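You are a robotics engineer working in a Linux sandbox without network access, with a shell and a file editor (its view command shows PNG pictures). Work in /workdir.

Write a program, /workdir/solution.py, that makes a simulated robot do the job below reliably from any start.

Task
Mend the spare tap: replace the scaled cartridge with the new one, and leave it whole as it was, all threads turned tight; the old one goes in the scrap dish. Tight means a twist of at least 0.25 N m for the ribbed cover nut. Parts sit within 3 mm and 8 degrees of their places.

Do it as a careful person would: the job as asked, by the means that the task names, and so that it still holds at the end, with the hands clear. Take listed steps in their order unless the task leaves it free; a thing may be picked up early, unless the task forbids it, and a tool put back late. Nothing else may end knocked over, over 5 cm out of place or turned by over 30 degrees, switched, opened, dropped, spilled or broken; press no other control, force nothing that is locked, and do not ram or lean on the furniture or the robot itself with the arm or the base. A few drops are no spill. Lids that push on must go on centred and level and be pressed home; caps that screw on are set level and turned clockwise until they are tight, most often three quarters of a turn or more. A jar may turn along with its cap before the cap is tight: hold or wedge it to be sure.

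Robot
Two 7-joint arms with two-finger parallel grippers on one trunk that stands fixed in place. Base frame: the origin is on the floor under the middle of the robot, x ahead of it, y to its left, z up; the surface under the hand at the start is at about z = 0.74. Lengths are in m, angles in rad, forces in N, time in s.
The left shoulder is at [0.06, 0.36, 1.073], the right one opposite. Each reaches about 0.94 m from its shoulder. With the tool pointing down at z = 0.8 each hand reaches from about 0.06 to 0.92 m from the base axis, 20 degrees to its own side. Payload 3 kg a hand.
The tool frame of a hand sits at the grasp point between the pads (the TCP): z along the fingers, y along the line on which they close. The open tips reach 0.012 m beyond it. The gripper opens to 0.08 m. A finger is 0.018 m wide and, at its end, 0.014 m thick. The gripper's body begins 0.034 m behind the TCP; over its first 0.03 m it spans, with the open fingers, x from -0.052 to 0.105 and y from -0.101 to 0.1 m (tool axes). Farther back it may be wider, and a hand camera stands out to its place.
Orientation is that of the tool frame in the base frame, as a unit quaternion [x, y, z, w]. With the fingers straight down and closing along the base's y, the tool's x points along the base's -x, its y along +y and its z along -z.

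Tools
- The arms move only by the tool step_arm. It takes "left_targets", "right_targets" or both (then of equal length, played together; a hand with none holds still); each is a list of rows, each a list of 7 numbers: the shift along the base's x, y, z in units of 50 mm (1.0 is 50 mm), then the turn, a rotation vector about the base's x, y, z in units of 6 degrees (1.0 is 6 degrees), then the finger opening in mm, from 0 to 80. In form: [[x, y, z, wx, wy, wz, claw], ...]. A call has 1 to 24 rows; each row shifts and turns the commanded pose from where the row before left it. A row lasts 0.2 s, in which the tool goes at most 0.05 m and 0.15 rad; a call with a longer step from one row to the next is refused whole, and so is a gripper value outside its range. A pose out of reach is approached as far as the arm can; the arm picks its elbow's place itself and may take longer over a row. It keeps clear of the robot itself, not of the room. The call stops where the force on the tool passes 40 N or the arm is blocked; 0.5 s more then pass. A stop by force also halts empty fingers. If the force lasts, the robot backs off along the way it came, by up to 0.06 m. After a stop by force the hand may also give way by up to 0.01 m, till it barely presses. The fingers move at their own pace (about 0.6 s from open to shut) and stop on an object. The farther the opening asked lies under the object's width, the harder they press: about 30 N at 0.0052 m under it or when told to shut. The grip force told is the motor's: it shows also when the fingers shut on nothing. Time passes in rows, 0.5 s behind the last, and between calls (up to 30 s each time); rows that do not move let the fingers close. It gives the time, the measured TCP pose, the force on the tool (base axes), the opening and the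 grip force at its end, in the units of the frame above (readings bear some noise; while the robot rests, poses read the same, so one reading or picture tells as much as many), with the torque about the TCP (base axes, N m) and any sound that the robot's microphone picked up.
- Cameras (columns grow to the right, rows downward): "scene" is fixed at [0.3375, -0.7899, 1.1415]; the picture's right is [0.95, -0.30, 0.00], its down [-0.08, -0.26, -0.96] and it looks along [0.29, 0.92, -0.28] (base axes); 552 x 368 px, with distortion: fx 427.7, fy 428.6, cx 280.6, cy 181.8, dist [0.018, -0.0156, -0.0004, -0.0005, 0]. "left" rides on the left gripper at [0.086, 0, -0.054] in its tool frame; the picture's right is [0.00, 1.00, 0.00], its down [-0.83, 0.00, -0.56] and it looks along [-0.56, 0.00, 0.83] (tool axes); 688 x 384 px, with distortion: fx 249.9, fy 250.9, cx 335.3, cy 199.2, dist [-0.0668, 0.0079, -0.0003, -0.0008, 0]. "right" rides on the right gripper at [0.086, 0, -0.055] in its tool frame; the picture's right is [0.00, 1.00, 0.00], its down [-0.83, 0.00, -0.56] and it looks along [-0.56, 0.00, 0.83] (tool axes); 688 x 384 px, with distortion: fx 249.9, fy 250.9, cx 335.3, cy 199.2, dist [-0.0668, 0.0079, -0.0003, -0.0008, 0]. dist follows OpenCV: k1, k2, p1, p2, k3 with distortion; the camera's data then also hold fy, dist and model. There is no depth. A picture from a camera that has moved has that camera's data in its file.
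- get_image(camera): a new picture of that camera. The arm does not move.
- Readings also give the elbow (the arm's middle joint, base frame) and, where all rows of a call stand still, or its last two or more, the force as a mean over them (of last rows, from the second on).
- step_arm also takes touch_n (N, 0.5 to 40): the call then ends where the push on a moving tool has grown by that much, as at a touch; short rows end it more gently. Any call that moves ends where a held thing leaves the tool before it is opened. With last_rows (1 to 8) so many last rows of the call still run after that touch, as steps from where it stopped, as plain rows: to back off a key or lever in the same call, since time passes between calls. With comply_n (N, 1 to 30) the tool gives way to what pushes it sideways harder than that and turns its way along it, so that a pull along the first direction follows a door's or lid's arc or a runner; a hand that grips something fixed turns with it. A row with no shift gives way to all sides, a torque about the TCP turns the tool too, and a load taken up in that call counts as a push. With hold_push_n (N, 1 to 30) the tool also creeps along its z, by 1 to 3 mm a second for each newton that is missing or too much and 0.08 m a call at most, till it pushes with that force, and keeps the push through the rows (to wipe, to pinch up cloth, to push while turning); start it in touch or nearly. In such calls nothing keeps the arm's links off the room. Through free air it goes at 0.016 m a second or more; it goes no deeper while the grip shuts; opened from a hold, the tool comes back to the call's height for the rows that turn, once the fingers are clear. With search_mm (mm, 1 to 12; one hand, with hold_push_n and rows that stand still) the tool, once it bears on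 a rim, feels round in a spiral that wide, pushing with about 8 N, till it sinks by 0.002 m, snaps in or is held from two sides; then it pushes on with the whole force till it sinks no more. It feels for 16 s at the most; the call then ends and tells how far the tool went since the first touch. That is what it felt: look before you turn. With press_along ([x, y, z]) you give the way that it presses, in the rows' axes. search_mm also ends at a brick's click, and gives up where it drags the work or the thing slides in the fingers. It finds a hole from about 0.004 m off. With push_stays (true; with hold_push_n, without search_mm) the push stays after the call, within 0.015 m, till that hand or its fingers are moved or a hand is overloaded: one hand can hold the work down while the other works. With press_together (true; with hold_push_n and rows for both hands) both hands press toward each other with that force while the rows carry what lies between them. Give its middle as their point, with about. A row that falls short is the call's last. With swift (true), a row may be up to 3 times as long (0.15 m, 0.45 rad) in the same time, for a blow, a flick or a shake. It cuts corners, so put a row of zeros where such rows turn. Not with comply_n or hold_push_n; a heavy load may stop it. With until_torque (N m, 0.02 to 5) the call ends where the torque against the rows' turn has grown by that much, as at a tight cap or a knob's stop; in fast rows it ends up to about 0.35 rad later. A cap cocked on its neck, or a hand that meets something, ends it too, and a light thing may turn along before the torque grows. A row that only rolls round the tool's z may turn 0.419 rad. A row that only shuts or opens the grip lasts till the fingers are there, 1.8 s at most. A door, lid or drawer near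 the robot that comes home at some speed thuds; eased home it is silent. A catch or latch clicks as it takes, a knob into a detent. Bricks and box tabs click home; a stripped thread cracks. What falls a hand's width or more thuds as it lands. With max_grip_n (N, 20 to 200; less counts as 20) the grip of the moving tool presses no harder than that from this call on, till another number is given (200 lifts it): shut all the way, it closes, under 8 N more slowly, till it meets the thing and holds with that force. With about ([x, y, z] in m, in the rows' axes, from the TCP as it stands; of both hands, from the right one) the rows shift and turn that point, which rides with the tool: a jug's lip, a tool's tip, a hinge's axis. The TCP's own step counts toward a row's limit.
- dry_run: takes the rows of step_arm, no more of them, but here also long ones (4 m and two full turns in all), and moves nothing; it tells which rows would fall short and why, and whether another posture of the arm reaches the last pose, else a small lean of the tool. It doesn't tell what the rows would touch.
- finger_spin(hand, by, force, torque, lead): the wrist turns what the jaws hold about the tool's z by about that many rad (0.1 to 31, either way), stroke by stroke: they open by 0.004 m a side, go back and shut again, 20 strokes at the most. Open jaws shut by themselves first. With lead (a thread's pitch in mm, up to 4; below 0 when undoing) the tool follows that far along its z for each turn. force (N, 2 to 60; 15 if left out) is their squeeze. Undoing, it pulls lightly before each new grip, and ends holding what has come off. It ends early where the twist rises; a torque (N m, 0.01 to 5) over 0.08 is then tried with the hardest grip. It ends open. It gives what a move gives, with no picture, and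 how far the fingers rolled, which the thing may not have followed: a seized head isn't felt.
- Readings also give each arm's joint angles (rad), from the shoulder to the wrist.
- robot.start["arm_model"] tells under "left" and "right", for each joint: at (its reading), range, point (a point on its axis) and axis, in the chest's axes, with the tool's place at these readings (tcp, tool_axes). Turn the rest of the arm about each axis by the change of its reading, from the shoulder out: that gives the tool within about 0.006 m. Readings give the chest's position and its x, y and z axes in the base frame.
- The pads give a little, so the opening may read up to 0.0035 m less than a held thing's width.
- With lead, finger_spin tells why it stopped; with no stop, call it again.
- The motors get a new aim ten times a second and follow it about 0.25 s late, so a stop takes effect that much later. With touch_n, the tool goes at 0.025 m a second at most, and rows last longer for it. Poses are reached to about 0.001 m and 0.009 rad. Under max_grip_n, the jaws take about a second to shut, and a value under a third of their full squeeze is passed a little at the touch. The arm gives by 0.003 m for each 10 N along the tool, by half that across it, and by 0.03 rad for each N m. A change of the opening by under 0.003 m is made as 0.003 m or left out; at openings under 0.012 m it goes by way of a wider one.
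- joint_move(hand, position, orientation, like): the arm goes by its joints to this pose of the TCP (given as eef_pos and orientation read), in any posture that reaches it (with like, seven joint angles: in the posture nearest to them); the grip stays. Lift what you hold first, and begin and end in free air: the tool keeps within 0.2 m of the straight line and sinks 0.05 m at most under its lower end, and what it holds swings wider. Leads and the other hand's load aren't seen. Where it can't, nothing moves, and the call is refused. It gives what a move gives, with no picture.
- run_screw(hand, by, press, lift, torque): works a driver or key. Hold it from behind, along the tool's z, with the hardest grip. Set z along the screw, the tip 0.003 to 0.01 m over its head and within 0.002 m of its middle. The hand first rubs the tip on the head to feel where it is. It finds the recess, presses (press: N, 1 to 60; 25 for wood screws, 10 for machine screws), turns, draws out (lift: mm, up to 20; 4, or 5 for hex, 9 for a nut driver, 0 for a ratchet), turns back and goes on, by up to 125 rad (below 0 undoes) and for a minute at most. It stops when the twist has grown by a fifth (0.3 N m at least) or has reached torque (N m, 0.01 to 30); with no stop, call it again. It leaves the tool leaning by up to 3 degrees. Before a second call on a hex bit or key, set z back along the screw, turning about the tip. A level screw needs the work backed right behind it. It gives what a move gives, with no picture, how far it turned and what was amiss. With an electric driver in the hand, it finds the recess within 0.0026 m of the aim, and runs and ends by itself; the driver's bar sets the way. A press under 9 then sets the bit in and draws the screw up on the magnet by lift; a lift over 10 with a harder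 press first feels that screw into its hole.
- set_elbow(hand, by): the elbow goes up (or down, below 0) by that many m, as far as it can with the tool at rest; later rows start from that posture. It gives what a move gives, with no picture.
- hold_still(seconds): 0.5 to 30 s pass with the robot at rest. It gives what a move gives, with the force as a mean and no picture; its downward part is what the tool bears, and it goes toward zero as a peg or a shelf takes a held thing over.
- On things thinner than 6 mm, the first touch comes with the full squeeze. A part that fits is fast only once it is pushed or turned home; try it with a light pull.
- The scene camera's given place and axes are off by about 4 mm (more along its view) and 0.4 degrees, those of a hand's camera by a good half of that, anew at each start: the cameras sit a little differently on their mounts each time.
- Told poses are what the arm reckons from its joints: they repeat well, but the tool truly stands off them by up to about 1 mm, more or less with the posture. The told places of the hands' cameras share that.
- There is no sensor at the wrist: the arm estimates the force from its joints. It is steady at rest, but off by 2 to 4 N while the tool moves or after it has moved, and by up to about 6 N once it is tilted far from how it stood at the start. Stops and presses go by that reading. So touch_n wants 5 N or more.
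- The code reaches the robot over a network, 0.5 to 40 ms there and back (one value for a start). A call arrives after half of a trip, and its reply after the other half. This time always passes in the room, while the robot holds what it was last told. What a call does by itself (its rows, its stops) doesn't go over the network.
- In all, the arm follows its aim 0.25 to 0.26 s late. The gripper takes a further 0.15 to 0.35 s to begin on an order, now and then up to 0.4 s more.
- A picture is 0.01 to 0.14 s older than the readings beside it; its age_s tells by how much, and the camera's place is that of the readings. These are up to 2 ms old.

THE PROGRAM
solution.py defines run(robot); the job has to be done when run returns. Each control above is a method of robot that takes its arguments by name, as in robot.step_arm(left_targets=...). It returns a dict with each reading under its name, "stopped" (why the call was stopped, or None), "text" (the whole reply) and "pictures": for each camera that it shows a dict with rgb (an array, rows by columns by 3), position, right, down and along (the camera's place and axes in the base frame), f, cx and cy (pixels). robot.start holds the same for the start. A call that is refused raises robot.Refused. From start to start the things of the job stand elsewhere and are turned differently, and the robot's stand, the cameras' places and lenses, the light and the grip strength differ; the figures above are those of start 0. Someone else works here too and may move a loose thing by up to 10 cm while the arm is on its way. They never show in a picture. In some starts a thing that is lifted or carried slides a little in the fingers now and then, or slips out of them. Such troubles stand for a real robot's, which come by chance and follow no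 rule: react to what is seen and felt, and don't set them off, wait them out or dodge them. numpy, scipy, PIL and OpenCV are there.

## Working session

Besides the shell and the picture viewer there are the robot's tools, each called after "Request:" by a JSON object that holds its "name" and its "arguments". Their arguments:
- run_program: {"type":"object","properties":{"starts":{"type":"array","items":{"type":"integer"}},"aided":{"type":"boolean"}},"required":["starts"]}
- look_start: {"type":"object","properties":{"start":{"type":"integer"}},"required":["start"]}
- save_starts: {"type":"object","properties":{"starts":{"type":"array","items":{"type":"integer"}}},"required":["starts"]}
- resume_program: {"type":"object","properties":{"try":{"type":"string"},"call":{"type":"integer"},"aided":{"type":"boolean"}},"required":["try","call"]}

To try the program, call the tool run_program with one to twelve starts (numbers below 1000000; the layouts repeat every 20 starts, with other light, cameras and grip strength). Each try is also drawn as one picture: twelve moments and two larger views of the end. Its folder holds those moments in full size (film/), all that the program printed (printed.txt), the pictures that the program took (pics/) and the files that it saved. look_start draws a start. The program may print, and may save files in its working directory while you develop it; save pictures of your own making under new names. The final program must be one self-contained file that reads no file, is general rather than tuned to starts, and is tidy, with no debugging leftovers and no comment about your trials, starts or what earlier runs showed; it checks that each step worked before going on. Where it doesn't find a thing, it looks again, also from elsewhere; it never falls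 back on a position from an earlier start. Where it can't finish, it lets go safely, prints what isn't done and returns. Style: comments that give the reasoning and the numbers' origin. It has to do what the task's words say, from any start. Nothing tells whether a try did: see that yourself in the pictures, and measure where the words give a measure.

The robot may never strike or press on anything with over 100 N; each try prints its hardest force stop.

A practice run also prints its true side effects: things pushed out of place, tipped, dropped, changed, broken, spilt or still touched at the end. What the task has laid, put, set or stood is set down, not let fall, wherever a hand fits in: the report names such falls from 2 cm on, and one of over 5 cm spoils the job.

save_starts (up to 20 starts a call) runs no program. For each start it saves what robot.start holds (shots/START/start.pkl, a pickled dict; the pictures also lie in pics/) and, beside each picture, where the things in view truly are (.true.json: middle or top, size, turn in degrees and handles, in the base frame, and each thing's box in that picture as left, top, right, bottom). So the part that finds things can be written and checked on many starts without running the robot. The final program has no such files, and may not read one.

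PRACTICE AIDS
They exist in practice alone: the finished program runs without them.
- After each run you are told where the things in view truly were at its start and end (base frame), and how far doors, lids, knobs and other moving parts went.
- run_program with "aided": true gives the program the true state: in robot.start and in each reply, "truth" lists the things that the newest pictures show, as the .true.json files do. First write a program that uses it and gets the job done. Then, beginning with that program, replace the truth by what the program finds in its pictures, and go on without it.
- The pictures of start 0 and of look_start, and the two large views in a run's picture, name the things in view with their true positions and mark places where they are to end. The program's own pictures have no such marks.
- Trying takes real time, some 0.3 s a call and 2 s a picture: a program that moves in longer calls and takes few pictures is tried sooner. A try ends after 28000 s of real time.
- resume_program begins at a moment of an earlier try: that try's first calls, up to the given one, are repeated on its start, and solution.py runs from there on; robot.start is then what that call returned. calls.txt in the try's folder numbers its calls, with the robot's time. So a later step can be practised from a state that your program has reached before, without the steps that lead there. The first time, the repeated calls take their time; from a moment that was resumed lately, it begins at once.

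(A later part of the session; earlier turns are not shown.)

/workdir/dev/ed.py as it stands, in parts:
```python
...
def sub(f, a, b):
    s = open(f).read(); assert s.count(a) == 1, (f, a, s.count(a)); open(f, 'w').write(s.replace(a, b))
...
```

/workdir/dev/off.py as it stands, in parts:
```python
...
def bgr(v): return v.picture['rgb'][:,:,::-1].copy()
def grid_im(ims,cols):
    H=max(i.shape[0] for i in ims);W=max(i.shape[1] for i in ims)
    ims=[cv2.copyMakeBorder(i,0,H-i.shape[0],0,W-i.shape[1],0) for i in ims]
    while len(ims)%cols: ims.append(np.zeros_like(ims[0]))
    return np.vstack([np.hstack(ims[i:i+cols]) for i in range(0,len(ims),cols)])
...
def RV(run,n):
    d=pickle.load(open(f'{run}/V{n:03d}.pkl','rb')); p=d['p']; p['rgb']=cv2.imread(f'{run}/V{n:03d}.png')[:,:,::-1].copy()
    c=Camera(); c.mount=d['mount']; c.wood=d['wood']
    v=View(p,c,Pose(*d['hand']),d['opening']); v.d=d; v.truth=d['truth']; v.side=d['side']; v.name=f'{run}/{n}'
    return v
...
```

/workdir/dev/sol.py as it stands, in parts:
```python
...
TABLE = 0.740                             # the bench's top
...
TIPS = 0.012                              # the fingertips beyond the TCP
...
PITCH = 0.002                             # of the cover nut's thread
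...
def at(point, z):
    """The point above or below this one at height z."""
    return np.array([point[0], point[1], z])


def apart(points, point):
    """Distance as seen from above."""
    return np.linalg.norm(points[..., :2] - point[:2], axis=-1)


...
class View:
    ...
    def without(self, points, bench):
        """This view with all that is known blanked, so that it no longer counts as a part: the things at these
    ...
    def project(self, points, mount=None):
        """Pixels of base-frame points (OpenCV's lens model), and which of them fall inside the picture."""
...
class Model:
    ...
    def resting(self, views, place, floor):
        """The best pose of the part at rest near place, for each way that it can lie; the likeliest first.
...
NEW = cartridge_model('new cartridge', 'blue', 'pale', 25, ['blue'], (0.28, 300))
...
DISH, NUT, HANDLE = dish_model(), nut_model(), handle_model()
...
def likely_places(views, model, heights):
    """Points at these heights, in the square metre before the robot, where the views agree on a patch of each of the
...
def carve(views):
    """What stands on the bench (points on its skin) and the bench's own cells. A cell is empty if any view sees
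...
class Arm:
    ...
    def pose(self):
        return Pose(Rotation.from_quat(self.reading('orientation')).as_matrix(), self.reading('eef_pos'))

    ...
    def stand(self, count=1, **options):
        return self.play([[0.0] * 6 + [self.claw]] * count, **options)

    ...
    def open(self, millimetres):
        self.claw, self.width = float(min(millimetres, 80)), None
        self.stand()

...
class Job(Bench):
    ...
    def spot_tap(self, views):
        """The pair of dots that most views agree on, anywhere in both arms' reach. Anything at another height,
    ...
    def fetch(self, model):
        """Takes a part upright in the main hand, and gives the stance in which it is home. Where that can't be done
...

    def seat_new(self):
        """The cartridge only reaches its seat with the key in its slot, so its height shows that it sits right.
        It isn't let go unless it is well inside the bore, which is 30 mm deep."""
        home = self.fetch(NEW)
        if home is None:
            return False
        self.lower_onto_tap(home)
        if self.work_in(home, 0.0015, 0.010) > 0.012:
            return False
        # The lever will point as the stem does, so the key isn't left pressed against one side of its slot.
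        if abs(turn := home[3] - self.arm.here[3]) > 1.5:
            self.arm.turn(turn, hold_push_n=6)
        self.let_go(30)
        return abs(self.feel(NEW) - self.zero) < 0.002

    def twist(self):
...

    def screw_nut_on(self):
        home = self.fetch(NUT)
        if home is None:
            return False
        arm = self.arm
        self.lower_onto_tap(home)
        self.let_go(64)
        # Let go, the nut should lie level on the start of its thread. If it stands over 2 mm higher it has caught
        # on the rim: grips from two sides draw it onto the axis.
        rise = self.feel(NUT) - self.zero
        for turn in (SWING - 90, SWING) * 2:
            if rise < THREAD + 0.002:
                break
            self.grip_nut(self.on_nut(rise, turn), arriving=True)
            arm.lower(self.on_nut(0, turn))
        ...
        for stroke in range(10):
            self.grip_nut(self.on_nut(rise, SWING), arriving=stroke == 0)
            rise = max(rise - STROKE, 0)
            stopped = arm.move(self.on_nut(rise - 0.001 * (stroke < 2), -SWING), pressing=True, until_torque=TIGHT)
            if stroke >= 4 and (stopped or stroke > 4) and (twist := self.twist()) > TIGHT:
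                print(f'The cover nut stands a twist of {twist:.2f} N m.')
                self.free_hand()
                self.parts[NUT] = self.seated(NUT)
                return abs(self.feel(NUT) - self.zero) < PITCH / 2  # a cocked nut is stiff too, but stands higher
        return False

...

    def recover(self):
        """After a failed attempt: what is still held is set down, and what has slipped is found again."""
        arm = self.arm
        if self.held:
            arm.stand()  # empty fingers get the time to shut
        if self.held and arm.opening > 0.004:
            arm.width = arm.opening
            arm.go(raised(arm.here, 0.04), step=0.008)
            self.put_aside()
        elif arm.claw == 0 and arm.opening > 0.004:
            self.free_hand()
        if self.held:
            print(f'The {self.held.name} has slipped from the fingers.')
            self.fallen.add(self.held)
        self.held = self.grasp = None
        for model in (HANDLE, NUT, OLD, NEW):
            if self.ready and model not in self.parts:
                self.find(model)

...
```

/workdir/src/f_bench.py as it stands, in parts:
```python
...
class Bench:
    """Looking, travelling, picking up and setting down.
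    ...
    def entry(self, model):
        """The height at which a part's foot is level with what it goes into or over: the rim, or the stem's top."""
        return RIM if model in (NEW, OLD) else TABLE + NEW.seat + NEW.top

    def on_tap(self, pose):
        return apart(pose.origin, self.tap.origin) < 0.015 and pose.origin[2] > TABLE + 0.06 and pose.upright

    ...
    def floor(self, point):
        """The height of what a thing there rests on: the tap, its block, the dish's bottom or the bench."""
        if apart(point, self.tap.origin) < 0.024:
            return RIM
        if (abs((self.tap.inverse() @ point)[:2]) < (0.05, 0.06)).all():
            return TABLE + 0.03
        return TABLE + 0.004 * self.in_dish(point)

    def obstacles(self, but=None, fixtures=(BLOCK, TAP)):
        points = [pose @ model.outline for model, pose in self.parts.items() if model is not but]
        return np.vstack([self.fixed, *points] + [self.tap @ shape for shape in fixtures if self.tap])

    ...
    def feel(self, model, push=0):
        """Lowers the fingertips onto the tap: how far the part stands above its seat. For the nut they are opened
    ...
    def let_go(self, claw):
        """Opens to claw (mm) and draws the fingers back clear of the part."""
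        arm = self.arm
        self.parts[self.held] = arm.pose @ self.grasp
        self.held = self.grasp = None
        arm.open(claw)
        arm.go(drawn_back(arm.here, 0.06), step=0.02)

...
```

View /workdir/v/a.png

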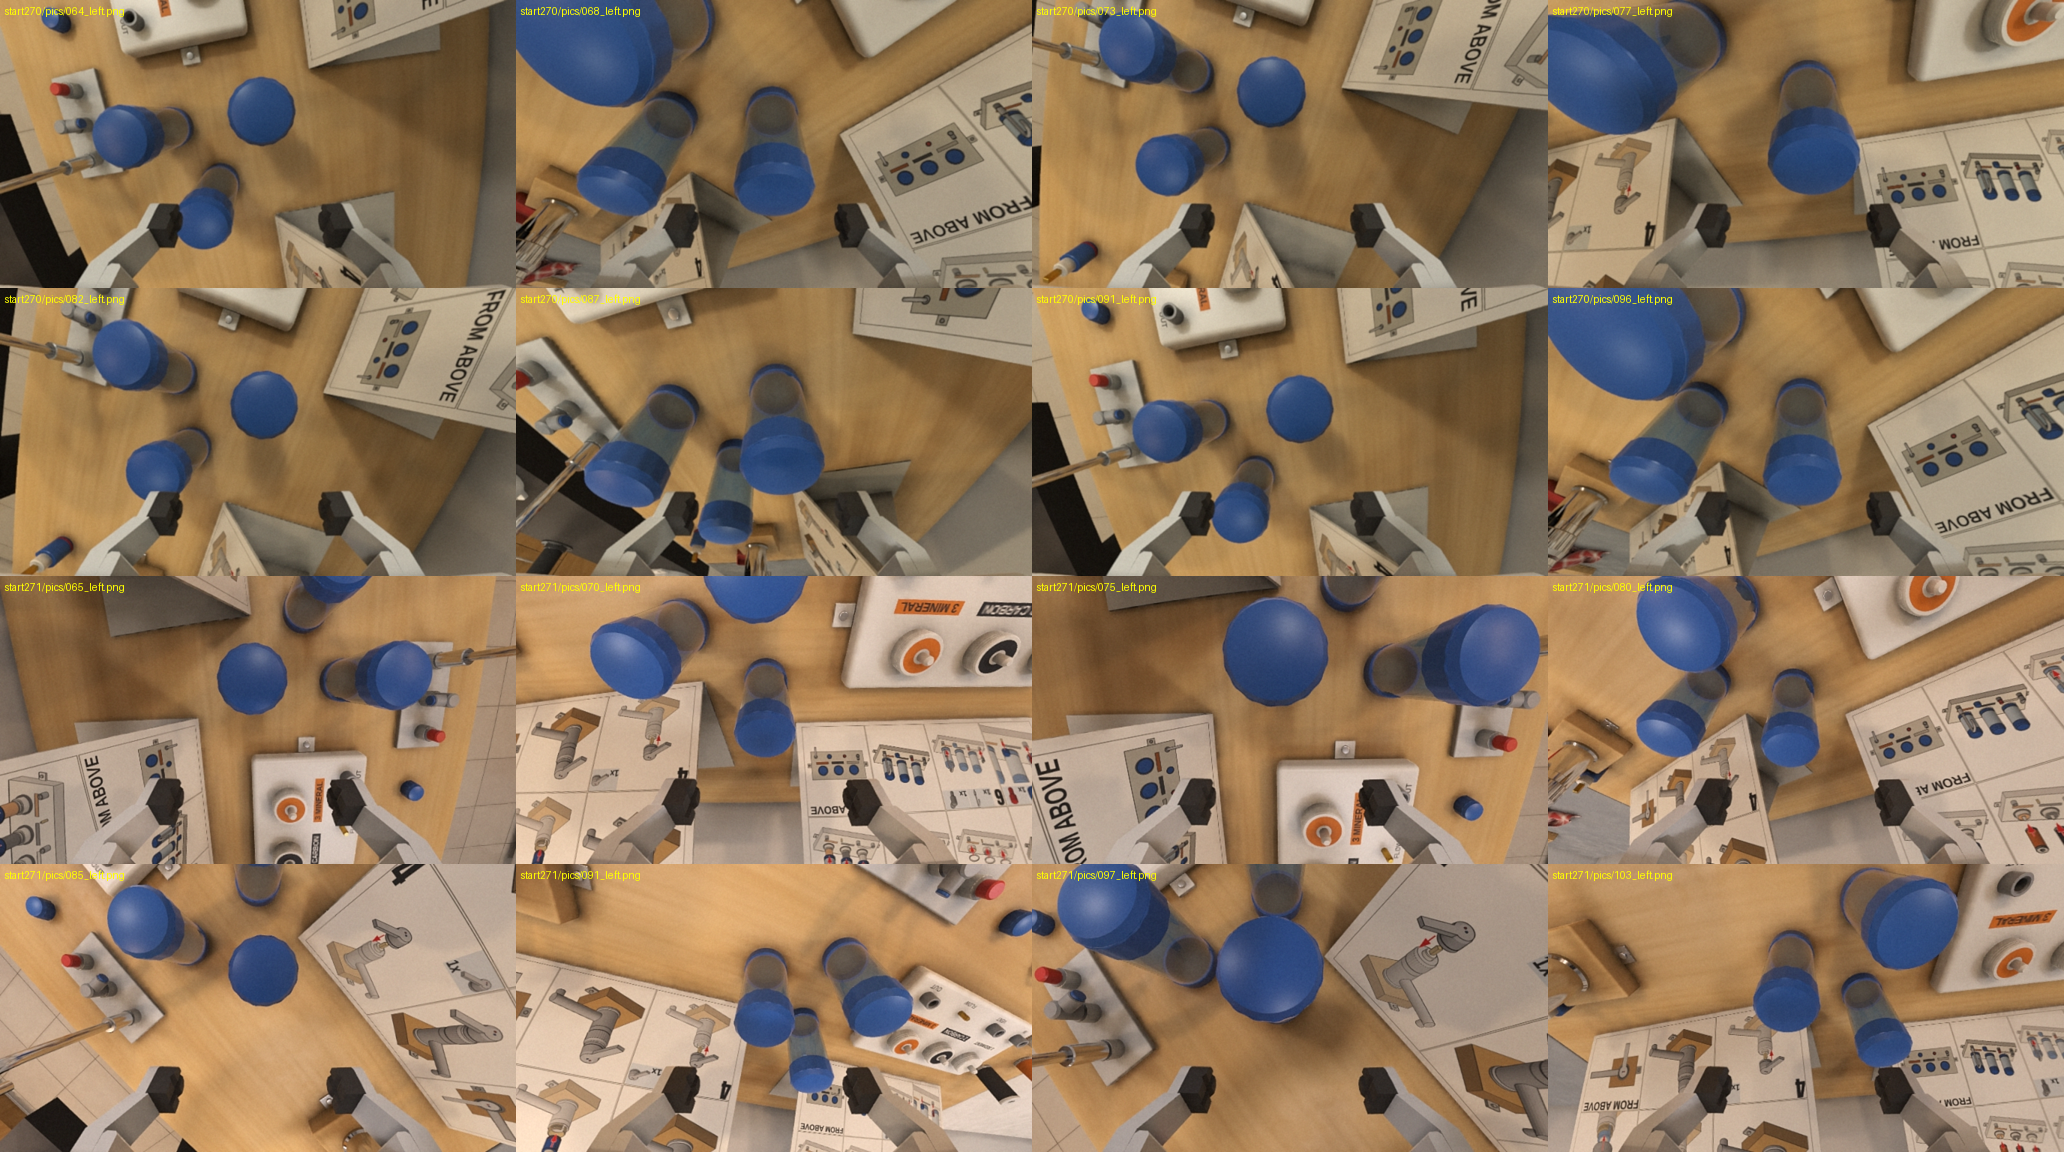

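```bash
cd /workdir; cp -r src src_v6; python3 - <<'EOF'
exec(open('dev/ed.py').read())
sub(G, '''        """After a failed attempt: what is still held is set down, and what has slipped is found again."""
        arm = self.arm
        if self.held:
            arm.stand()  # empty fingers get the time to shut
        if self.held and arm.opening > 0.004:
''', '''        """After a failed attempt: what is still held is set down, and what has slipped is found again. Fingers that
        have closed further may still hold their part, unless they are round the cartridge in the tap."""
        arm = self.arm
        if self.held:
            arm.stand()  # empty fingers get the time to shut
        if self.held and arm.opening > 0.004 and (arm.width or not self.round_stem()):
''')
sub(G, '''    def recover(self):
''', '''    def round_stem(self):
        """Whether the fingers are over the tap, with their tips lower than the top of a seated cartridge."""
        return apart(self.arm.pose.origin, self.tap.origin) < 0.03 and self.arm.height - TIPS < self.entry(NUT)

    def recover(self):
''')
sub(G, '''        self.let_go(30)
        return abs(self.feel(NEW) - self.zero) < 0.002
''', '''        self.let_go(30)
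        return self.sits(NEW)
''')
sub(G, '''    def seat_new(self):
''', '''    def sits(self, model):
        """Whether the part is felt at its seat: the nut to half a turn of its thread, the cartridge to 2 mm."""
        return abs(self.feel(model) - self.zero) < (PITCH / 2 if model is NUT else 0.002)

    def seat_new(self):
''')
sub(G, '''                return abs(self.feel(NUT) - self.zero) < PITCH / 2  # a cocked nut is stiff too, but stands higher
''', '''                return self.sits(NUT) and self.sits(NEW)  # a cocked nut is stiff too, but stands higher
''')
sub(G, '''    def screw_nut_on(self):
        home = self.fetch(NUT)
''', '''    def screw_nut_on(self):
        """The nut would screw on just as well over an empty bore, so the cartridge is felt for before and after."""
        if not (self.on_tap(self.parts[NUT]) or self.sits(NEW)):
            self.seat_new()
            return False
        home = self.fetch(NUT)
''')
EOF
./mk.sh; cat src/b_view.py src/d_map.py; cat runs/059_start270/pics/064_left.json
```

```text
1793 solution.py


# ---------------------------------------------------------------- pictures

GREYS = ('pale', 'chrome', 'dull', 'hole', 'beige')
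COLOURS = ('wood', 'blue', 'red', 'brass', 'brown') + GREYS


class Camera:
    """What is learnt about a hand camera: how it sits on its mount (shift, turn), and how it shows the wood."""

    def __init__(self):
        self.mount = np.zeros(6)
        self.wood = None


def disc(size):
    return cv2.getStructuringElement(cv2.MORPH_ELLIPSE, (size, size))


def wood_colour(chroma):
    """The commonest yellowish-brown in a picture of the bench: less blue than green, more red than green."""
    colours = chroma[::4, ::4].reshape(-1, 3)
    wood = np.median(colours[(colours[:, 1] < -0.25) & (colours[:, 0] > 0) & (colours[:, 0] < 0.7)], 0)
    for _ in range(5):
        wood = np.median(colours[np.hypot(*(colours - wood)[:, :2].T) < 0.12], 0)
    return wood


class View:
    """A hand camera's picture. Colours are a = log(red / green), b = log(blue / green) and the log of the
    brightness, each less that of the wood: shadows, exposure and colour cast then drop out of a and b."""

    def __init__(self, picture, camera, hand, opening):
        self.picture, self.camera = picture, camera
        # The blur and the offset of 4 grey levels keep the grain of dark pixels from passing for colour.
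        log = np.log(cv2.GaussianBlur(picture['rgb'].astype(np.float32), (0, 0), 0.6) + 4)
        chroma = np.dstack([log[..., 0] - log[..., 1], log[..., 2] - log[..., 1], log.mean(2)])
        if camera.wood is None:
            camera.wood = wood_colour(chroma)
        self.a, self.b, self.light = np.moveaxis(chroma - camera.wood, 2, 0)
        # The gripper shows in the last rows and where its fingers are (their outline, 1.5 mm too large).
        self.clear = np.ones(self.a.shape, np.uint8)
        self.clear[-10:] = 0
        for side in (-1, 1):
            corners = [(x, side * (opening / 2 + y), z) for x in (-0.0105, 0.0105)
                       for y, z in ((0, 0.013), (0.016, 0.013), (0, -0.012), (0.006, -0.03), (0.04, -0.036))]
            cv2.fillConvexPoly(self.clear, cv2.convexHull(self.project(hand @ corners)[0].astype(np.int32)), 0)

    def evidence(self):
        """For each of COLOURS: +1 where the picture shows it, -1 where it speaks against it.

        The ramps lie between the materials' own (a, b): wood (0, 0), the new cartridge's blue (-0.3, 0.7), the
        dish's red (0.7, 0.2), chrome and white (-0.15, 0.35), brass (0.05, -0.2 to -0.5), the scaled cartridge's
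        brown body (0.15, 0) and beige collar (-0.05, 0.15). The inside of the nut is 1.4 darker than the wood.
        """
        a, b = self.a, self.b
        wood = (1 - ramp(abs(b), 0.10, 0.24)) * (1 - ramp(abs(a), 0.10, 0.25))
        blue, red = ramp(b - a, 0.65, 1.15), ramp(a, 0.28, 0.55)
        pale = ramp(b, 0.08, 0.28) * (1 - blue) * (1 - red)
        # A pale patch over 6 cm across is wider than any part: a leaflet, the floor or another table.
        size = int(0.06 * self.picture['f'] / max(self.place()[0][2] - TABLE, 0.1)) | 1
        wide = cv2.morphologyEx(np.maximum(pale, blue), cv2.MORPH_OPEN, np.ones((size, size), np.uint8))
        dark = ramp(-self.light, 1.3, 1.9)
        brass = ramp(-a - b, 0.03, 0.15)
        brown = ramp(a + 0.5 * b, 0.02, 0.10) * (1 - red) * (1 - ramp(b, 0.15, 0.3))
        beige = ramp(b - a, 0.06, 0.2) * (1 - ramp(b - a, 0.42, 0.6)) * (1 - red) * (1 - brass)
        metal = np.minimum(2 * pale - 1, 1 - wide)
        # Brown is close to shaded wood, so it counts for less either way.
        layers = dict(wood=2 * wood - 1, blue=blue - wood - 0.3 * red, red=red - wood, pale=2 * pale - 1,
                      chrome=metal, dull=metal * (1 - dark), hole=1 - 2 * pale * (1 - dark),
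                      brass=2 * brass - 1, beige=np.minimum(2 * beige - 1, 1 - wide),
                      brown=0.7 * brown - 0.2 - 0.8 * np.maximum(red, pale))
        return np.array([layers[name] * self.clear for name in COLOURS], np.float32)

    def shows(self, colour):
        return self.evidence[COLOURS.index(colour)]

    def without(self, points, bench):
        """This view with all that is known blanked, so that it no longer counts as a part: the things at these
        points (1 cm apart at most, so discs of 6 mm join up), and the floor's greys past the bench's edge (a tree
        of its cells). Other colours stay there, since a part may overhang the edge."""
        p, (origin, axes) = self.picture, self.place()
        rows, columns = self.a.shape
        pixels = np.float32(np.mgrid[2:columns:4, 2:rows:4].T)
        lens = np.array([[p['f'], 0, p['cx']], [0, p['fy'], p['cy']], [0, 0, 1]])
        slopes = cv2.undistortPoints(pixels.reshape(-1, 1, 2), lens, np.array(p['dist'], float))[:, 0]
        rays = slopes @ axes[:2] + axes[2]
        ground = origin + rays * (origin[2] - TABLE) / np.maximum(-rays[:, 2:], 1e-3)
        on_bench = np.isfinite(bench.query(ground, distance_upper_bound=CELL)[0])
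        on_bench = cv2.resize(np.float32(on_bench).reshape(pixels.shape[:2]), (columns, rows))
        unexplained = np.ones_like(on_bench)
        pixels, inside = self.project(points)
        radii = 0.006 * p['f'] / np.linalg.norm(points - origin, axis=1)
        for (u, v), radius in zip(pixels[inside], radii[inside]):
            cv2.circle(unexplained, (int(u), int(v)), int(radius) + 1, 0, -1)
        view = copy.copy(self)
        view.evidence = np.minimum(self.evidence, [unexplained * (on_bench if c in GREYS else 1) for c in COLOURS])
        return view

    def place(self, mount=None):
        """The camera's position and axes, corrected for its mount."""
        mount = self.camera.mount if mount is None else mount
        p = self.picture
        axes = np.array([p['right'], p['down'], p['along']])
        return np.array(p['position']) + mount[:3] @ axes, Rotation.from_rotvec(mount[3:]).as_matrix() @ axes

    def project(self, points, mount=None):
        """Pixels of base-frame points (OpenCV's lens model), and which of them fall inside the picture."""
        p = self.picture
        origin, axes = self.place(mount)
        local = (points - origin) @ axes.T
        depth = np.maximum(local[..., 2], 1e-3)
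        x, y = local[..., 0] / depth, local[..., 1] / depth
        k1, k2, p1, p2, k3 = p['dist']
        r2 = np.minimum(x * x + y * y, 5.0)  # beyond the picture's corners the polynomial means nothing
        gain = 1 + r2 * (k1 + r2 * (k2 + r2 * k3))
        u = p['cx'] + p['f'] * (x * gain + 2 * p1 * x * y + p2 * (r2 + 2 * x * x))
        v = p['cy'] + p['fy'] * (y * gain + 2 * p2 * x * y + p1 * (r2 + 2 * y * y))
        rows, columns = self.a.shape
        inside = (r2 < 5.0) & (u >= 0) & (v >= 0) & (u < columns - 1) & (v < rows - 1)
        return np.stack([u, v], -1), inside

    def sample(self, image, points):
        """Values of an image at a 2-d array of points, and whether the camera sees them past the fingers."""
        pixels, inside = self.project(points)
        pixels = np.where(inside[..., None], pixels, -5).astype(np.float32)
        seen = cv2.remap(self.clear, pixels, None, cv2.INTER_NEAREST) > 0
        return cv2.remap(image, pixels, None, cv2.INTER_LINEAR), seen


def dot_pairs(view, centre, reach, count=1):
    """The handle's dots, the only sharp marks on all that chrome: red and blue side by side on grey, in the level
    plane through centre. Gives [(strength, red, blue)]."""
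    step = 0.001 if reach > 0.06 else 0.0004  # about a pixel, from overhead and from close by
    grid = level_grid(centre, reach, step)
    colour, seen = view.sample(np.dstack([view.a, view.b]), grid)

    def blur(image, size):
        return cv2.GaussianBlur(image, (0, 0), size / step)

    def shifted(image, offset):
        shift = np.float32([[1, 0, -offset[1] / step], [0, 1, -offset[0] / step]])
        return cv2.warpAffine(image, shift, image.shape[::-1])

    # Only spots under 1 cm across count, which leaves out the mirror images of the dish and the housings.
    a, b = blur(colour[..., 0], 0.0008), blur(colour[..., 1], 0.0008)
    spot = disc(int(0.010 / step) | 1)
    red = cv2.morphologyEx(a + 0.4 * b, cv2.MORPH_TOPHAT, spot) * seen
    blue = cv2.morphologyEx(b + 0.2 * a, cv2.MORPH_TOPHAT, spot) * seen
    grey = blur(((b > 0.15) & (b < 0.8) & (a < 0.05)).astype(np.float32), 0.008)
    offsets = [flat(angle) * DOT_GAP / 2 for angle in range(0, 360, 15)]
    scores = np.array([np.minimum(shifted(red - blue, o), shifted(blue - red, -o)) for o in offsets])
    best = scores.max(0) * ramp(grey, 0.3, 0.6)
    pairs = []
    for _ in range(count):
        cell = np.unravel_index(best.argmax(), best.shape)
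        if best[cell] < 0.06:  # no more than the grain gives
            break
        dots = []
        for image, sign in ((red, 1), (blue, -1)):
            dot = grid[cell] + sign * offsets[scores[:, cell[0], cell[1]].argmax()]
            for _ in range(3):  # the centre of the spot's peak, within just under half the gap
                near = np.linalg.norm(grid - dot, axis=2) < 0.0037
                weight = np.maximum(image[near] - 0.4 * image[near].max(), 1e-9)
                dot = weight @ grid[near] / weight.sum()
            dots.append(dot)
        pairs.append((float(best[cell]), *dots))
        best[np.linalg.norm(grid - grid[cell], axis=2) < 0.015] = 0
    return pairs


def sightings(views, near):
    """The pixels of the two dots in each view that shows them within 2 cm of this point."""
    found = [(view, dot_pairs(view, near, 0.02)) for view in views]
    return [(view, view.project(np.array(pairs[0][1:]))[0]) for view, pairs in found if pairs]


def solve_dots(seen, near, camera=None):
    """The dots' middle, the lever's heading and the misfit (pixels). With camera, its mount is solved for as well.

    A dot is good to half a pixel, and the mount is off by about 2.5 mm and 0.005 rad. The dots' height is known to
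    0.5 mm on the tap, which fixes the scale; elsewhere it is left nearly free.
    """
    _, red, blue = dot_pairs(seen[0][0], near, 0.02)[0]

    def misfit(x):
        half = flat(x[3] - 90) * DOT_GAP / 2
        mount = x[4:] if camera else None
        off = [(view.project(np.array([x[:3] + half, x[:3] - half]), mount)[0] - pixels).ravel() / 0.5
               for view, pixels in seen]
        height = [(x[2] - near[2]) / (0.0005 if camera else 0.01)]
        return np.concatenate(off + [height, x[4:7] / 0.0025, x[7:] / 0.005])

    extra = 6 if camera else 0
    start = np.r_[(red + blue) / 2, heading(red - blue) + 90, np.zeros(extra)]
    result = least_squares(misfit, start, loss='soft_l1', x_scale=np.r_[[1e-3] * 3, 1, [2e-3] * extra])
    if camera:
        camera.mount = result.x[4:]
    return result.x[:3], result.x[3], float(np.median(abs(result.fun[:4 * len(seen)]))) * 0.5


# ---------------------------------------------------------------- what is in the way

CELL = 0.01

# Boxes round the hand in its tool frame (mm), which with the fingers fill the spans that the robot's description gives.
BODY = np.array([[(-21, -102, -110), (21, 102, -34)],      # the gripper's body
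                 [(-53, -18, -80), (-20, 18, -43)],        # its plug
                 [(72, -18, -82), (96, 18, -47)],          # the camera
                 [(90, -18, -82), (107, 18, -58)],
                 [(20, -8, -97), (80, 8, -65)],            # the camera's bracket
                 [(-45, -90, -160), (45, 45, -108)],       # the flange
                 [(-70, -70, -300), (70, 70, -150)]]) / 1000  # the wrist


def slender(views, cells, layers):
    """Which cells hold thin chrome, like the filter's spout; it mirrors the wood, so its colour tells nothing. It
    shows as streaks under 15 pixels wide that differ from their ground by 15 %, more than the wood's grain does.
    Other cells meet such streaks in every view by chance, so only those count that form a post from 6 to 15 cm
    above something low, or hang on to one within 7 cm of it and up to 20 cm high."""
    streaked, looks = np.ones(cells.shape[:3], bool), np.zeros(cells.shape[:3], int)
    for view in views:
        light = np.ascontiguousarray(view.light)
        over, under = (cv2.morphologyEx(light, way, disc(15)) for way in (cv2.MORPH_CLOSE, cv2.MORPH_OPEN))
        # Widened by 4 pixels, about half a cell, a streak can't slip between two cells.
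        value, seen = view.sample(cv2.dilate(over - under, disc(9)), cells.reshape(layers.size, -1, 3))
        streaked &= ((value > 0.15) | ~seen).reshape(streaked.shape)
        looks += seen.reshape(streaked.shape)
    streaked &= (looks >= 2) & (np.arange(cells.shape[2]) < 20)
    tall = ndimage.binary_propagation(ndimage.grey_opening(layers, 3) > 11, mask=layers > 0)
    posts = (layers > 0) & ~ndimage.binary_dilation(tall, disc(7)) & (streaked[..., 6:15].sum(2) >= 7)
    near = ndimage.binary_dilation(posts, disc(15))
    return ndimage.binary_propagation(streaked & posts[..., None], np.ones((3, 3, 3)), streaked & near[..., None])


def carve(views):
    """What stands on the bench (points on its skin) and the bench's own cells. A cell is empty if any view sees
    wood or the low red dish through it; what is left, and is joined to the bench, is taken to be solid."""
    xs, ys, zs = np.arange(0.1, 1.0, CELL), np.arange(-0.6, 0.6, CELL), np.arange(TABLE + 0.003, 1.02, CELL)
    cells = np.stack(np.meshgrid(xs, ys, zs, indexing='ij'), -1)
    free, looks = np.zeros(cells.shape[:3], bool), np.zeros(cells.shape[:3], int)
    for view in views:
        wood = (np.maximum(view.shows('wood'), view.shows('red')) > 0).astype(np.uint8)
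        # Two pixels are given up all round, for the error of the camera's mount.
        wood = cv2.erode(cv2.morphologyEx(wood, cv2.MORPH_CLOSE, np.ones((2, 2))), np.ones((5, 5))).astype(np.float32)
        value, seen = view.sample(wood, cells.reshape(len(xs) * len(ys), -1, 3))
        free |= (value > 0.5).reshape(free.shape)
        looks += seen.reshape(free.shape)
    # The bench is the rectangle round the largest bare patch, less 2 cm all round.
    patches, _ = ndimage.label(ndimage.binary_opening(free[..., 0], iterations=2))
    bare = patches == np.bincount(patches.ravel())[1:].argmax() + 1
    bench = np.zeros(bare.shape, np.uint8)
    corners = cv2.boxPoints(cv2.minAreaRect(np.argwhere(bare)[:, ::-1].astype(np.float32)))
    cv2.fillConvexPoly(bench, np.round(corners).astype(np.int32), 1)
    bench = ndimage.binary_erosion(bench, iterations=2)
    layers = np.logical_and.accumulate(~free & (looks >= 1) & bench[..., None], axis=2).sum(2)
    # The leaflets, alone over 13 cm tall, have wood-coloured drawings on them: the slits that those cut are filled.
    closed = ndimage.grey_closing(layers, 5)
    layers = np.where(closed > 13, closed, layers)
    solid = (np.arange(len(zs)) < layers[..., None]) | slender(views, cells, layers)
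    skin = solid & ~ndimage.binary_erosion(solid)
    return cells[skin], cells[..., 0, :][bench]


def clearance(pose, opening, obstacles, load=None):
    """The least gap between the hand (with the box that it carries) and the bench or the obstacles, up to 4 cm.
    The bench's height is sure and the fingers are meant to come close, so those gaps count for 4 and 5 mm more."""
    gap = opening / 2
    finger = np.array([[(-0.0095, gap, -TIPS), (0.0095, gap + 0.014, TIPS)],
                       [(-0.013, gap + 0.002, -0.034), (0.013, gap + 0.028, -TIPS)]])
    boxes = np.concatenate([finger, finger * (1, -1, 1), BODY] + ([] if load is None else [[load]]))
    middles, halves = boxes.mean(1), abs(boxes[:, 1] - boxes[:, 0]) / 2
    gaps = (pose @ middles)[:, 2] - halves @ abs(pose.axes[2]) - TABLE + 0.004
    local = pose.inverse() @ obstacles
    local = local[(abs(local[:, :2]) < 0.15).all(1) & (local[:, 2] < 0.11)]
    if len(local):
        outside = abs(local[:, None] - middles) - halves
        gaps = np.minimum(gaps, (np.linalg.norm(np.maximum(outside, 0), axis=2) + np.minimum(outside.max(2), 0)).min(0))
    gaps[:4] += 0.005
    return min(float(gaps.min()), 0.04)
{"position": [0.6143, 0.4095, 1.0061], "right": [0.9857, -0.1685, 0.0005], "down": [-0.1654, -0.9669, 0.1948], "along": [-0.0323, -0.1921, -0.9809], "f": 249.9, "cx": 335.3, "cy": 199.2, "fy": 250.9, "dist": [-0.0668, 0.0079, -0.0003, -0.0008, 0], "model": "radial", "age_s": 0.043}
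```

Request:
{"name": "run_program", "arguments": {"starts": [270,271,272]}}

```text
start 270: the program ran to its end; ended at 651 s after 434 calls; force stops 0; side effects: none; picture: runs/061_start270/film.png
truly, at the start (base frame, m): new cartridge middle [0.381, 0.062, 0.774], turned -88.0 degrees; ribbed cover nut middle [0.518, 0.024, 0.852], turned -90.0 degrees; tap handle middle [0.479, 0.024, 0.892], turned -90.0 degrees; scrap dish top [0.467, -0.12, 0.744], turned 73.0 degrees; filter housing middle [0.553, 0.319, 0.8], turned 90.0 degrees; filter housing middle [0.623, 0.409, 0.8], turned 90.0 degrees; filter housing middle [0.503, 0.409, 0.8], turned 90.0 degrees; swan-neck spout middle [0.35, 0.386, 0.833], turned -90.0 degrees; scrap dish middle [0.467, -0.12, 0.751], turned -107.0 degrees; leaflet middle [0.723, 0.042, 0.873], turned -89.0 degrees; inlet elbow middle [0.386, 0.436, 0.769], turned -90.0 degrees
truly, at the end (base frame, m): ribbed cover nut middle [0.518, 0.024, 0.852], turned 10.0 degrees; tap handle middle [0.479, 0.023, 0.892], turned -89.0 degrees; scaled cartridge middle [0.466, -0.118, 0.778], turned -170.0 degrees; scrap dish top [0.467, -0.12, 0.744], turned 73.0 degrees; swan-neck spout middle [0.35, 0.386, 0.833], turned -90.0 degrees; inlet elbow middle [0.386, 0.436, 0.769], turned -90.0 degrees; filter housing middle [0.503, 0.409, 0.8], turned 90.0 degrees; flow knob middle [0.378, 0.579, 0.75], turned 90.0 degrees; fitting stand middle [0.378, 0.434, 0.752], turned -90.0 degrees; red tea towel middle [0.528, -0.564, 0.763], its own corners [[0.494, -0.48, 0.741], [0.435, -0.569, 0.742], [0.495, -0.685, 0.754], [0.663, -0.484, 0.741]], 19% lying open; filter housing middle [0.553, 0.319, 0.8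], turned 90.0 degrees; filter housing middle [0.623, 0.409, 0.8], turned 90.0 degrees; sealing ring middle [0.378, 0.716, 0.758], turned 90.0 degrees
The cover nut stands a twist of 0.47 N m.
The tap is mended.

start 271: the program ran to its end; ended at 302 s after 238 calls; force stops 0; side effects: none; picture: runs/061_start271/film.png
truly, at the start (base frame, m): new cartridge middle [0.661, 0.044, 0.774], turned -160.0 degrees; ribbed cover nut middle [0.618, 0.124, 0.852], turned -90.0 degrees; tap handle middle [0.579, 0.124, 0.892], turned -90.0 degrees; scrap dish top [0.519, 0.021, 0.744], turned 55.0 degrees; swan-neck spout middle [0.45, 0.486, 0.833], turned -90.0 degrees; filter housing middle [0.653, 0.419, 0.8], turned 90.0 degrees; filter housing middle [0.603, 0.509, 0.8], turned 90.0 degrees; filter housing middle [0.723, 0.509, 0.8], turned 90.0 degrees; inlet elbow middle [0.486, 0.536, 0.769], turned -90.0 degrees; fitting stand middle [0.478, 0.534, 0.752], turned -90.0 degrees; vent stopper middle [0.478, 0.584, 0.764], turned -90.0 degrees; leaflet middle [0.833, 0.221, 0.873], turned -86.0 degrees
truly, at the end (base frame, m): new cartridge middle [0.661, 0.044, 0.774], turned -160.0 degrees; ribbed cover nut middle [0.618, 0.124, 0.852], turned -90.0 degrees; tap handle middle [0.579, 0.124, 0.892], turned -90.0 degrees; scrap dish top [0.519, 0.021, 0.744], turned 55.0 degrees; swan-neck spout middle [0.45, 0.486, 0.833], turned -90.0 degrees; inlet elbow middle [0.486, 0.536, 0.769], turned -90.0 degrees; vent stopper middle [0.478, 0.584, 0.764], turned -90.0 degrees; filter housing middle [0.603, 0.509, 0.8], turned 90.0 degrees; fitting stand middle [0.478, 0.534, 0.752], turned -90.0 degrees
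Not done: find the tap, the dish and the spare; pull the handle off; unscrew the cover nut; put the scaled cartridge in the dish; seat the new cartridge; screw the cover nut tight; press the handle on; see that no fall has upset the dish.

start 272: the program ran to its end; ended at 697 s after 453 calls; force stops 0; side effects: none; picture: runs/061_start272/film.png
truly, at the start (base frame, m): new cartridge middle [0.576, 0.117, 0.774], turned 125.0 degrees; ribbed cover nut middle [0.518, -0.076, 0.852], turned -90.0 degrees; tap handle middle [0.479, -0.076, 0.892], turned -90.0 degrees; scrap dish top [0.418, 0.053, 0.744], turned -91.0 degrees; filter housing middle [0.623, 0.309, 0.8], turned 90.0 degrees; filter housing middle [0.553, 0.219, 0.8], turned 90.0 degrees; filter housing middle [0.503, 0.309, 0.8], turned 90.0 degrees; swan-neck spout middle [0.35, 0.286, 0.833], turned -90.0 degrees; fitting stand middle [0.378, 0.334, 0.752], turned -90.0 degrees; leaflet middle [0.797, 0.564, 0.873], turned -90.0 degrees; leaflet middle [0.805, -0.027, 0.873], turned -81.0 degrees
truly, at the end (base frame, m): ribbed cover nut middle [0.518, -0.076, 0.852], turned 10.0 degrees; tap handle middle [0.478, -0.077, 0.89], turned -89.0 degrees; scaled cartridge middle [0.416, 0.054, 0.778], turned -86.0 degrees; scrap dish top [0.418, 0.053, 0.744], turned -91.0 degrees; swan-neck spout middle [0.35, 0.286, 0.833], turned -90.0 degrees; filter housing middle [0.503, 0.309, 0.8], turned 90.0 degrees; fitting stand middle [0.378, 0.334, 0.752], turned -90.0 degrees
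The cover nut stands a twist of 0.79 N m.
The tap is mended.
```

```bash
cd /workdir; grep -v '~~' runs/061_start271/log.txt | cut -c1-220 | head -50; cat > dev/x.py <<'EOF'
from off import *
run='runs/061_start271'
vs=[RV(run,n) for n in range(8)]
P=np.array([0.661,0.044,0.774])
ims=[]
for v in vs:
    im=bgr(v); c=v.project(P[None])[0][0]; cv2.circle(im,(int(c[0]),int(c[1])),25,(0,255,0),1); ims.append(im)
cv2.imwrite('v/a.png',grid_im(ims,3))
EOF
PYTHONPATH=dev python3 dev/x.py
```

```text
   0 prepare()
   5   survey(0)
  34    -> [V0,V1,..] 
  34   candidates([V0,V1,..], scrap dish) -> [P([518.8  20.2 740. ] y-126.2 l0.0 ag0.78 ex5110 [])] 
  34   candidates([V0,V1,..], new cartridge) -> [P([706.  509.6 757.5] y46.0 l90.0 ag-0.24 ex258 []),P([701.4 507.1 757.5] y52.7 l90.0 ag-0.33 ex243 []),..] 
  61   inspect(new cartridge, [723.4 527.6 757.5])
  76     candidates([V13,V14], new cartridge) -> [P([759.  496.4 757.5] y150.3 l90.0 ag-0.10 ex502 []),P([689.4 520.2 757.5] y0.8 l90.0 ag-0.24 ex473 [])] 
  76   inspect(new cartridge, [716.5 527.  757.5])
  87     candidates([V15,V16], new cartridge) -> [P([685.6 502.3 757.5] y28.0 l90.0 ag-0.23 ex473 []),P([724.8 538.4 757.5] y-120.2 l90.0 ag-0.28 ex460 [])] 
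  87   inspect(new cartridge, [599.6 499.9 765. ])
  95     candidates([V17,V18], new cartridge) -> [P([578.9 470.5 757.5] y60.4 l90.0 ag-0.23 ex510 []),P([578.1 470.9 757.5] y58.8 l90.0 ag-0.23 ex508 [])] 
  95  -> False 
  95 prepare()
  99   survey(0.04)
 128    -> [V19,V20,..] 
 128   candidates([V19,V20,..], scrap dish) -> [P([510.5  23.  740. ] y54.8 l0.0 ag0.76 ex4993 [])] 
 128   candidates([V19,V20,..], new cartridge) -> [P([719.2 531.  757.5] y-73.3 l90.0 ag0.03 ex470 []),P([724.4 531.3 757.5] y-92.9 l90.0 ag0.03 ex450 []),..] 
 151   inspect(new cartridge, [726.3 507.  757.5])
 166     candidates([V32,V33], new cartridge) -> [P([747.9 482.3 757.5] y137.5 l90.0 ag-0.16 ex543 []),P([749.2 483.7 757.5] y143.4 l90.0 ag-0.17 ex541 []),..] 
 166   inspect(new cartridge, [723.2 506.4 757.5])
 177     candidates([V34,V35], new cartridge) -> [P([754.9 489.1 757.5] y148.2 l90.0 ag-0.02 ex832 []),P([754.5 489.  757.5] y148.2 l90.0 ag-0.02 ex831 [])] 
 177   inspect(new cartridge, [651.1 423.9 757.5])
 189     candidates([V36,V37], new cartridge) -> [P([704.2 414.1 757.5] y171.4 l90.0 ag0.01 ex895 []),P([702.4 409.6 757.5] y167.7 l90.0 ag0.01 ex890 []),..] 
 203     candidates([V38,V39], new cartridge) -> [P([681.5 441.4 757.5] y-149.7 l90.0 ag-0.13 ex789 []),P([643.7 423.6 757.5] y22.7 l90.0 ag-0.30 ex785 [])] 
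 203  -> False 
 203 prepare()
 207   survey(0.04)
 236    -> [V40,V41,..] 
 236   candidates([V40,V41,..], scrap dish) -> [P([513.1  23.4 740. ] y53.7 l0.0 ag0.74 ex4856 [])] 
 236   candidates([V40,V41,..], new cartridge) -> [P([720.1 530.2 757.5] y-80.5 l90.0 ag0.03 ex454 []),P([723.  530.9 757.5] y-94.1 l90.0 ag0.04 ex450 []),..] 
 259   inspect(new cartridge, [724.3 505.6 757.5])
 274     candidates([V53,V54], new cartridge) -> [P([754.6 475.1 757.5] y137.0 l90.0 ag-0.09 ex785 []),P([754.5 475.1 757.5] y137.0 l90.0 ag-0.09 ex783 [])] 
 274   inspect(new cartridge, [721.2 505.9 757.5])
 286     candidates([V55,V56], new cartridge) -> [P([765.2 484.  757.5] y149.4 l90.0 ag0.03 ex1007 []),P([764.9 483.7 757.5] y148.9 l90.0 ag0.03 ex1007 [])] 
 286   inspect(new cartridge, [651.1 423.7 757.5])
 298     candidates([V57,V58], new cartridge) -> [P([696.2 432.1 757.5] y-163.7 l90.0 ag-0.02 ex807 []),P([695.7 433.3 757.5] y-163.8 l90.0 ag-0.02 ex805 []),..] 
 298  -> False 
 302 END tap P([616.9 124.7 740. ] y-179.8 l0.0) left mount [-0.0018 -0.0006  0.      0.0094  0.0046  0.0005] pics 59 real 206 cpu 24Traceback (most recent call last):
  File "/workdir/dev/x.py", line 1, in <module>
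    from off import *
  File "/workdir/dev/off.py", line 3, in <module>
    import numpy as np,cv2
ModuleNotFoundError: No module named 'cv2'
```

View /workdir/v/a.png

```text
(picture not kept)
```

```bash
cd /workdir; cat >> dev/x.py <<'EOF'
j=Bench.__new__(Job); j.fixed=np.zeros((0,3)); j.fallen=set(); j.held=None; j.parts={}
standing,j.cells=carve(vs); j.tap=None
print(j.spot_tap(vs))
known=j.obstacles(but=DISH,fixtures=[]); bench=cKDTree(j.cells)
ws=[v.without(known,bench) for v in vs]
pl=likely_places(ws,NEW,(0.02,))
for p in pl:
    ok=bench.query(at(p,TABLE))[0]<0.025 and apart(p,j.tap.origin)<0.5
    r=NEW.resting(ws,p,j.floor(p))
    print(p,ok,j.floor(p),[PP(q,NEW) for q in r])
r=NEW.resting(ws,P,TABLE); print('true',j.floor(P),[PP(q,NEW) for q in r])
EOF
python3 dev/x.py
```

```text
[0.6188 0.1268 0.9036]
[0.63  0.385 0.76 ] True 0.74 ['mid[647. 412. 765.] l0 y0 ag-0.09 ex173', 'mid[653. 428. 757.] l90 y29 ag-0.03 ex170']
[0.715 0.455 0.76 ] True 0.74 ['mid[717. 527. 757.] l90 y53 ag-0.33 ex243', 'mid[720. 524. 765.] l0 y0 ag-0.27 ex163']
[0.575 0.49  0.76 ] True 0.74 ['mid[600. 500. 765.] l0 y0 ag-0.06 ex183', 'mid[595. 515. 757.] l90 y-78 ag-0.06 ex180']
[0.685 0.5   0.76 ] True 0.74 ['mid[723. 528. 757.] l90 y46 ag-0.24 ex258', 'mid[723. 529. 765.] l0 y0 ag-0.26 ex178']
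[0.6  0.47 0.76] True 0.74 ['mid[600. 500. 765.] l0 y0 ag-0.06 ex183', 'mid[598. 515. 757.] l90 y82 ag-0.15 ex112']
[0.62  0.455 0.76 ] True 0.74 ['mid[650. 431. 757.] l90 y23 ag-0.07 ex165', 'mid[640. 427. 765.] l0 y0 ag-0.14 ex102']
[0.67  0.445 0.76 ] True 0.74 ['mid[653. 430. 757.] l90 y22 ag-0.04 ex172', 'mid[642. 420. 765.] l0 y0 ag-0.12 ex138']
true 0.74 ['mid[664.  39. 765.] l0 y0 ag0.15 ex211', 'mid[664.  38. 757.] l90 y85 ag-0.28 ex-109']
```

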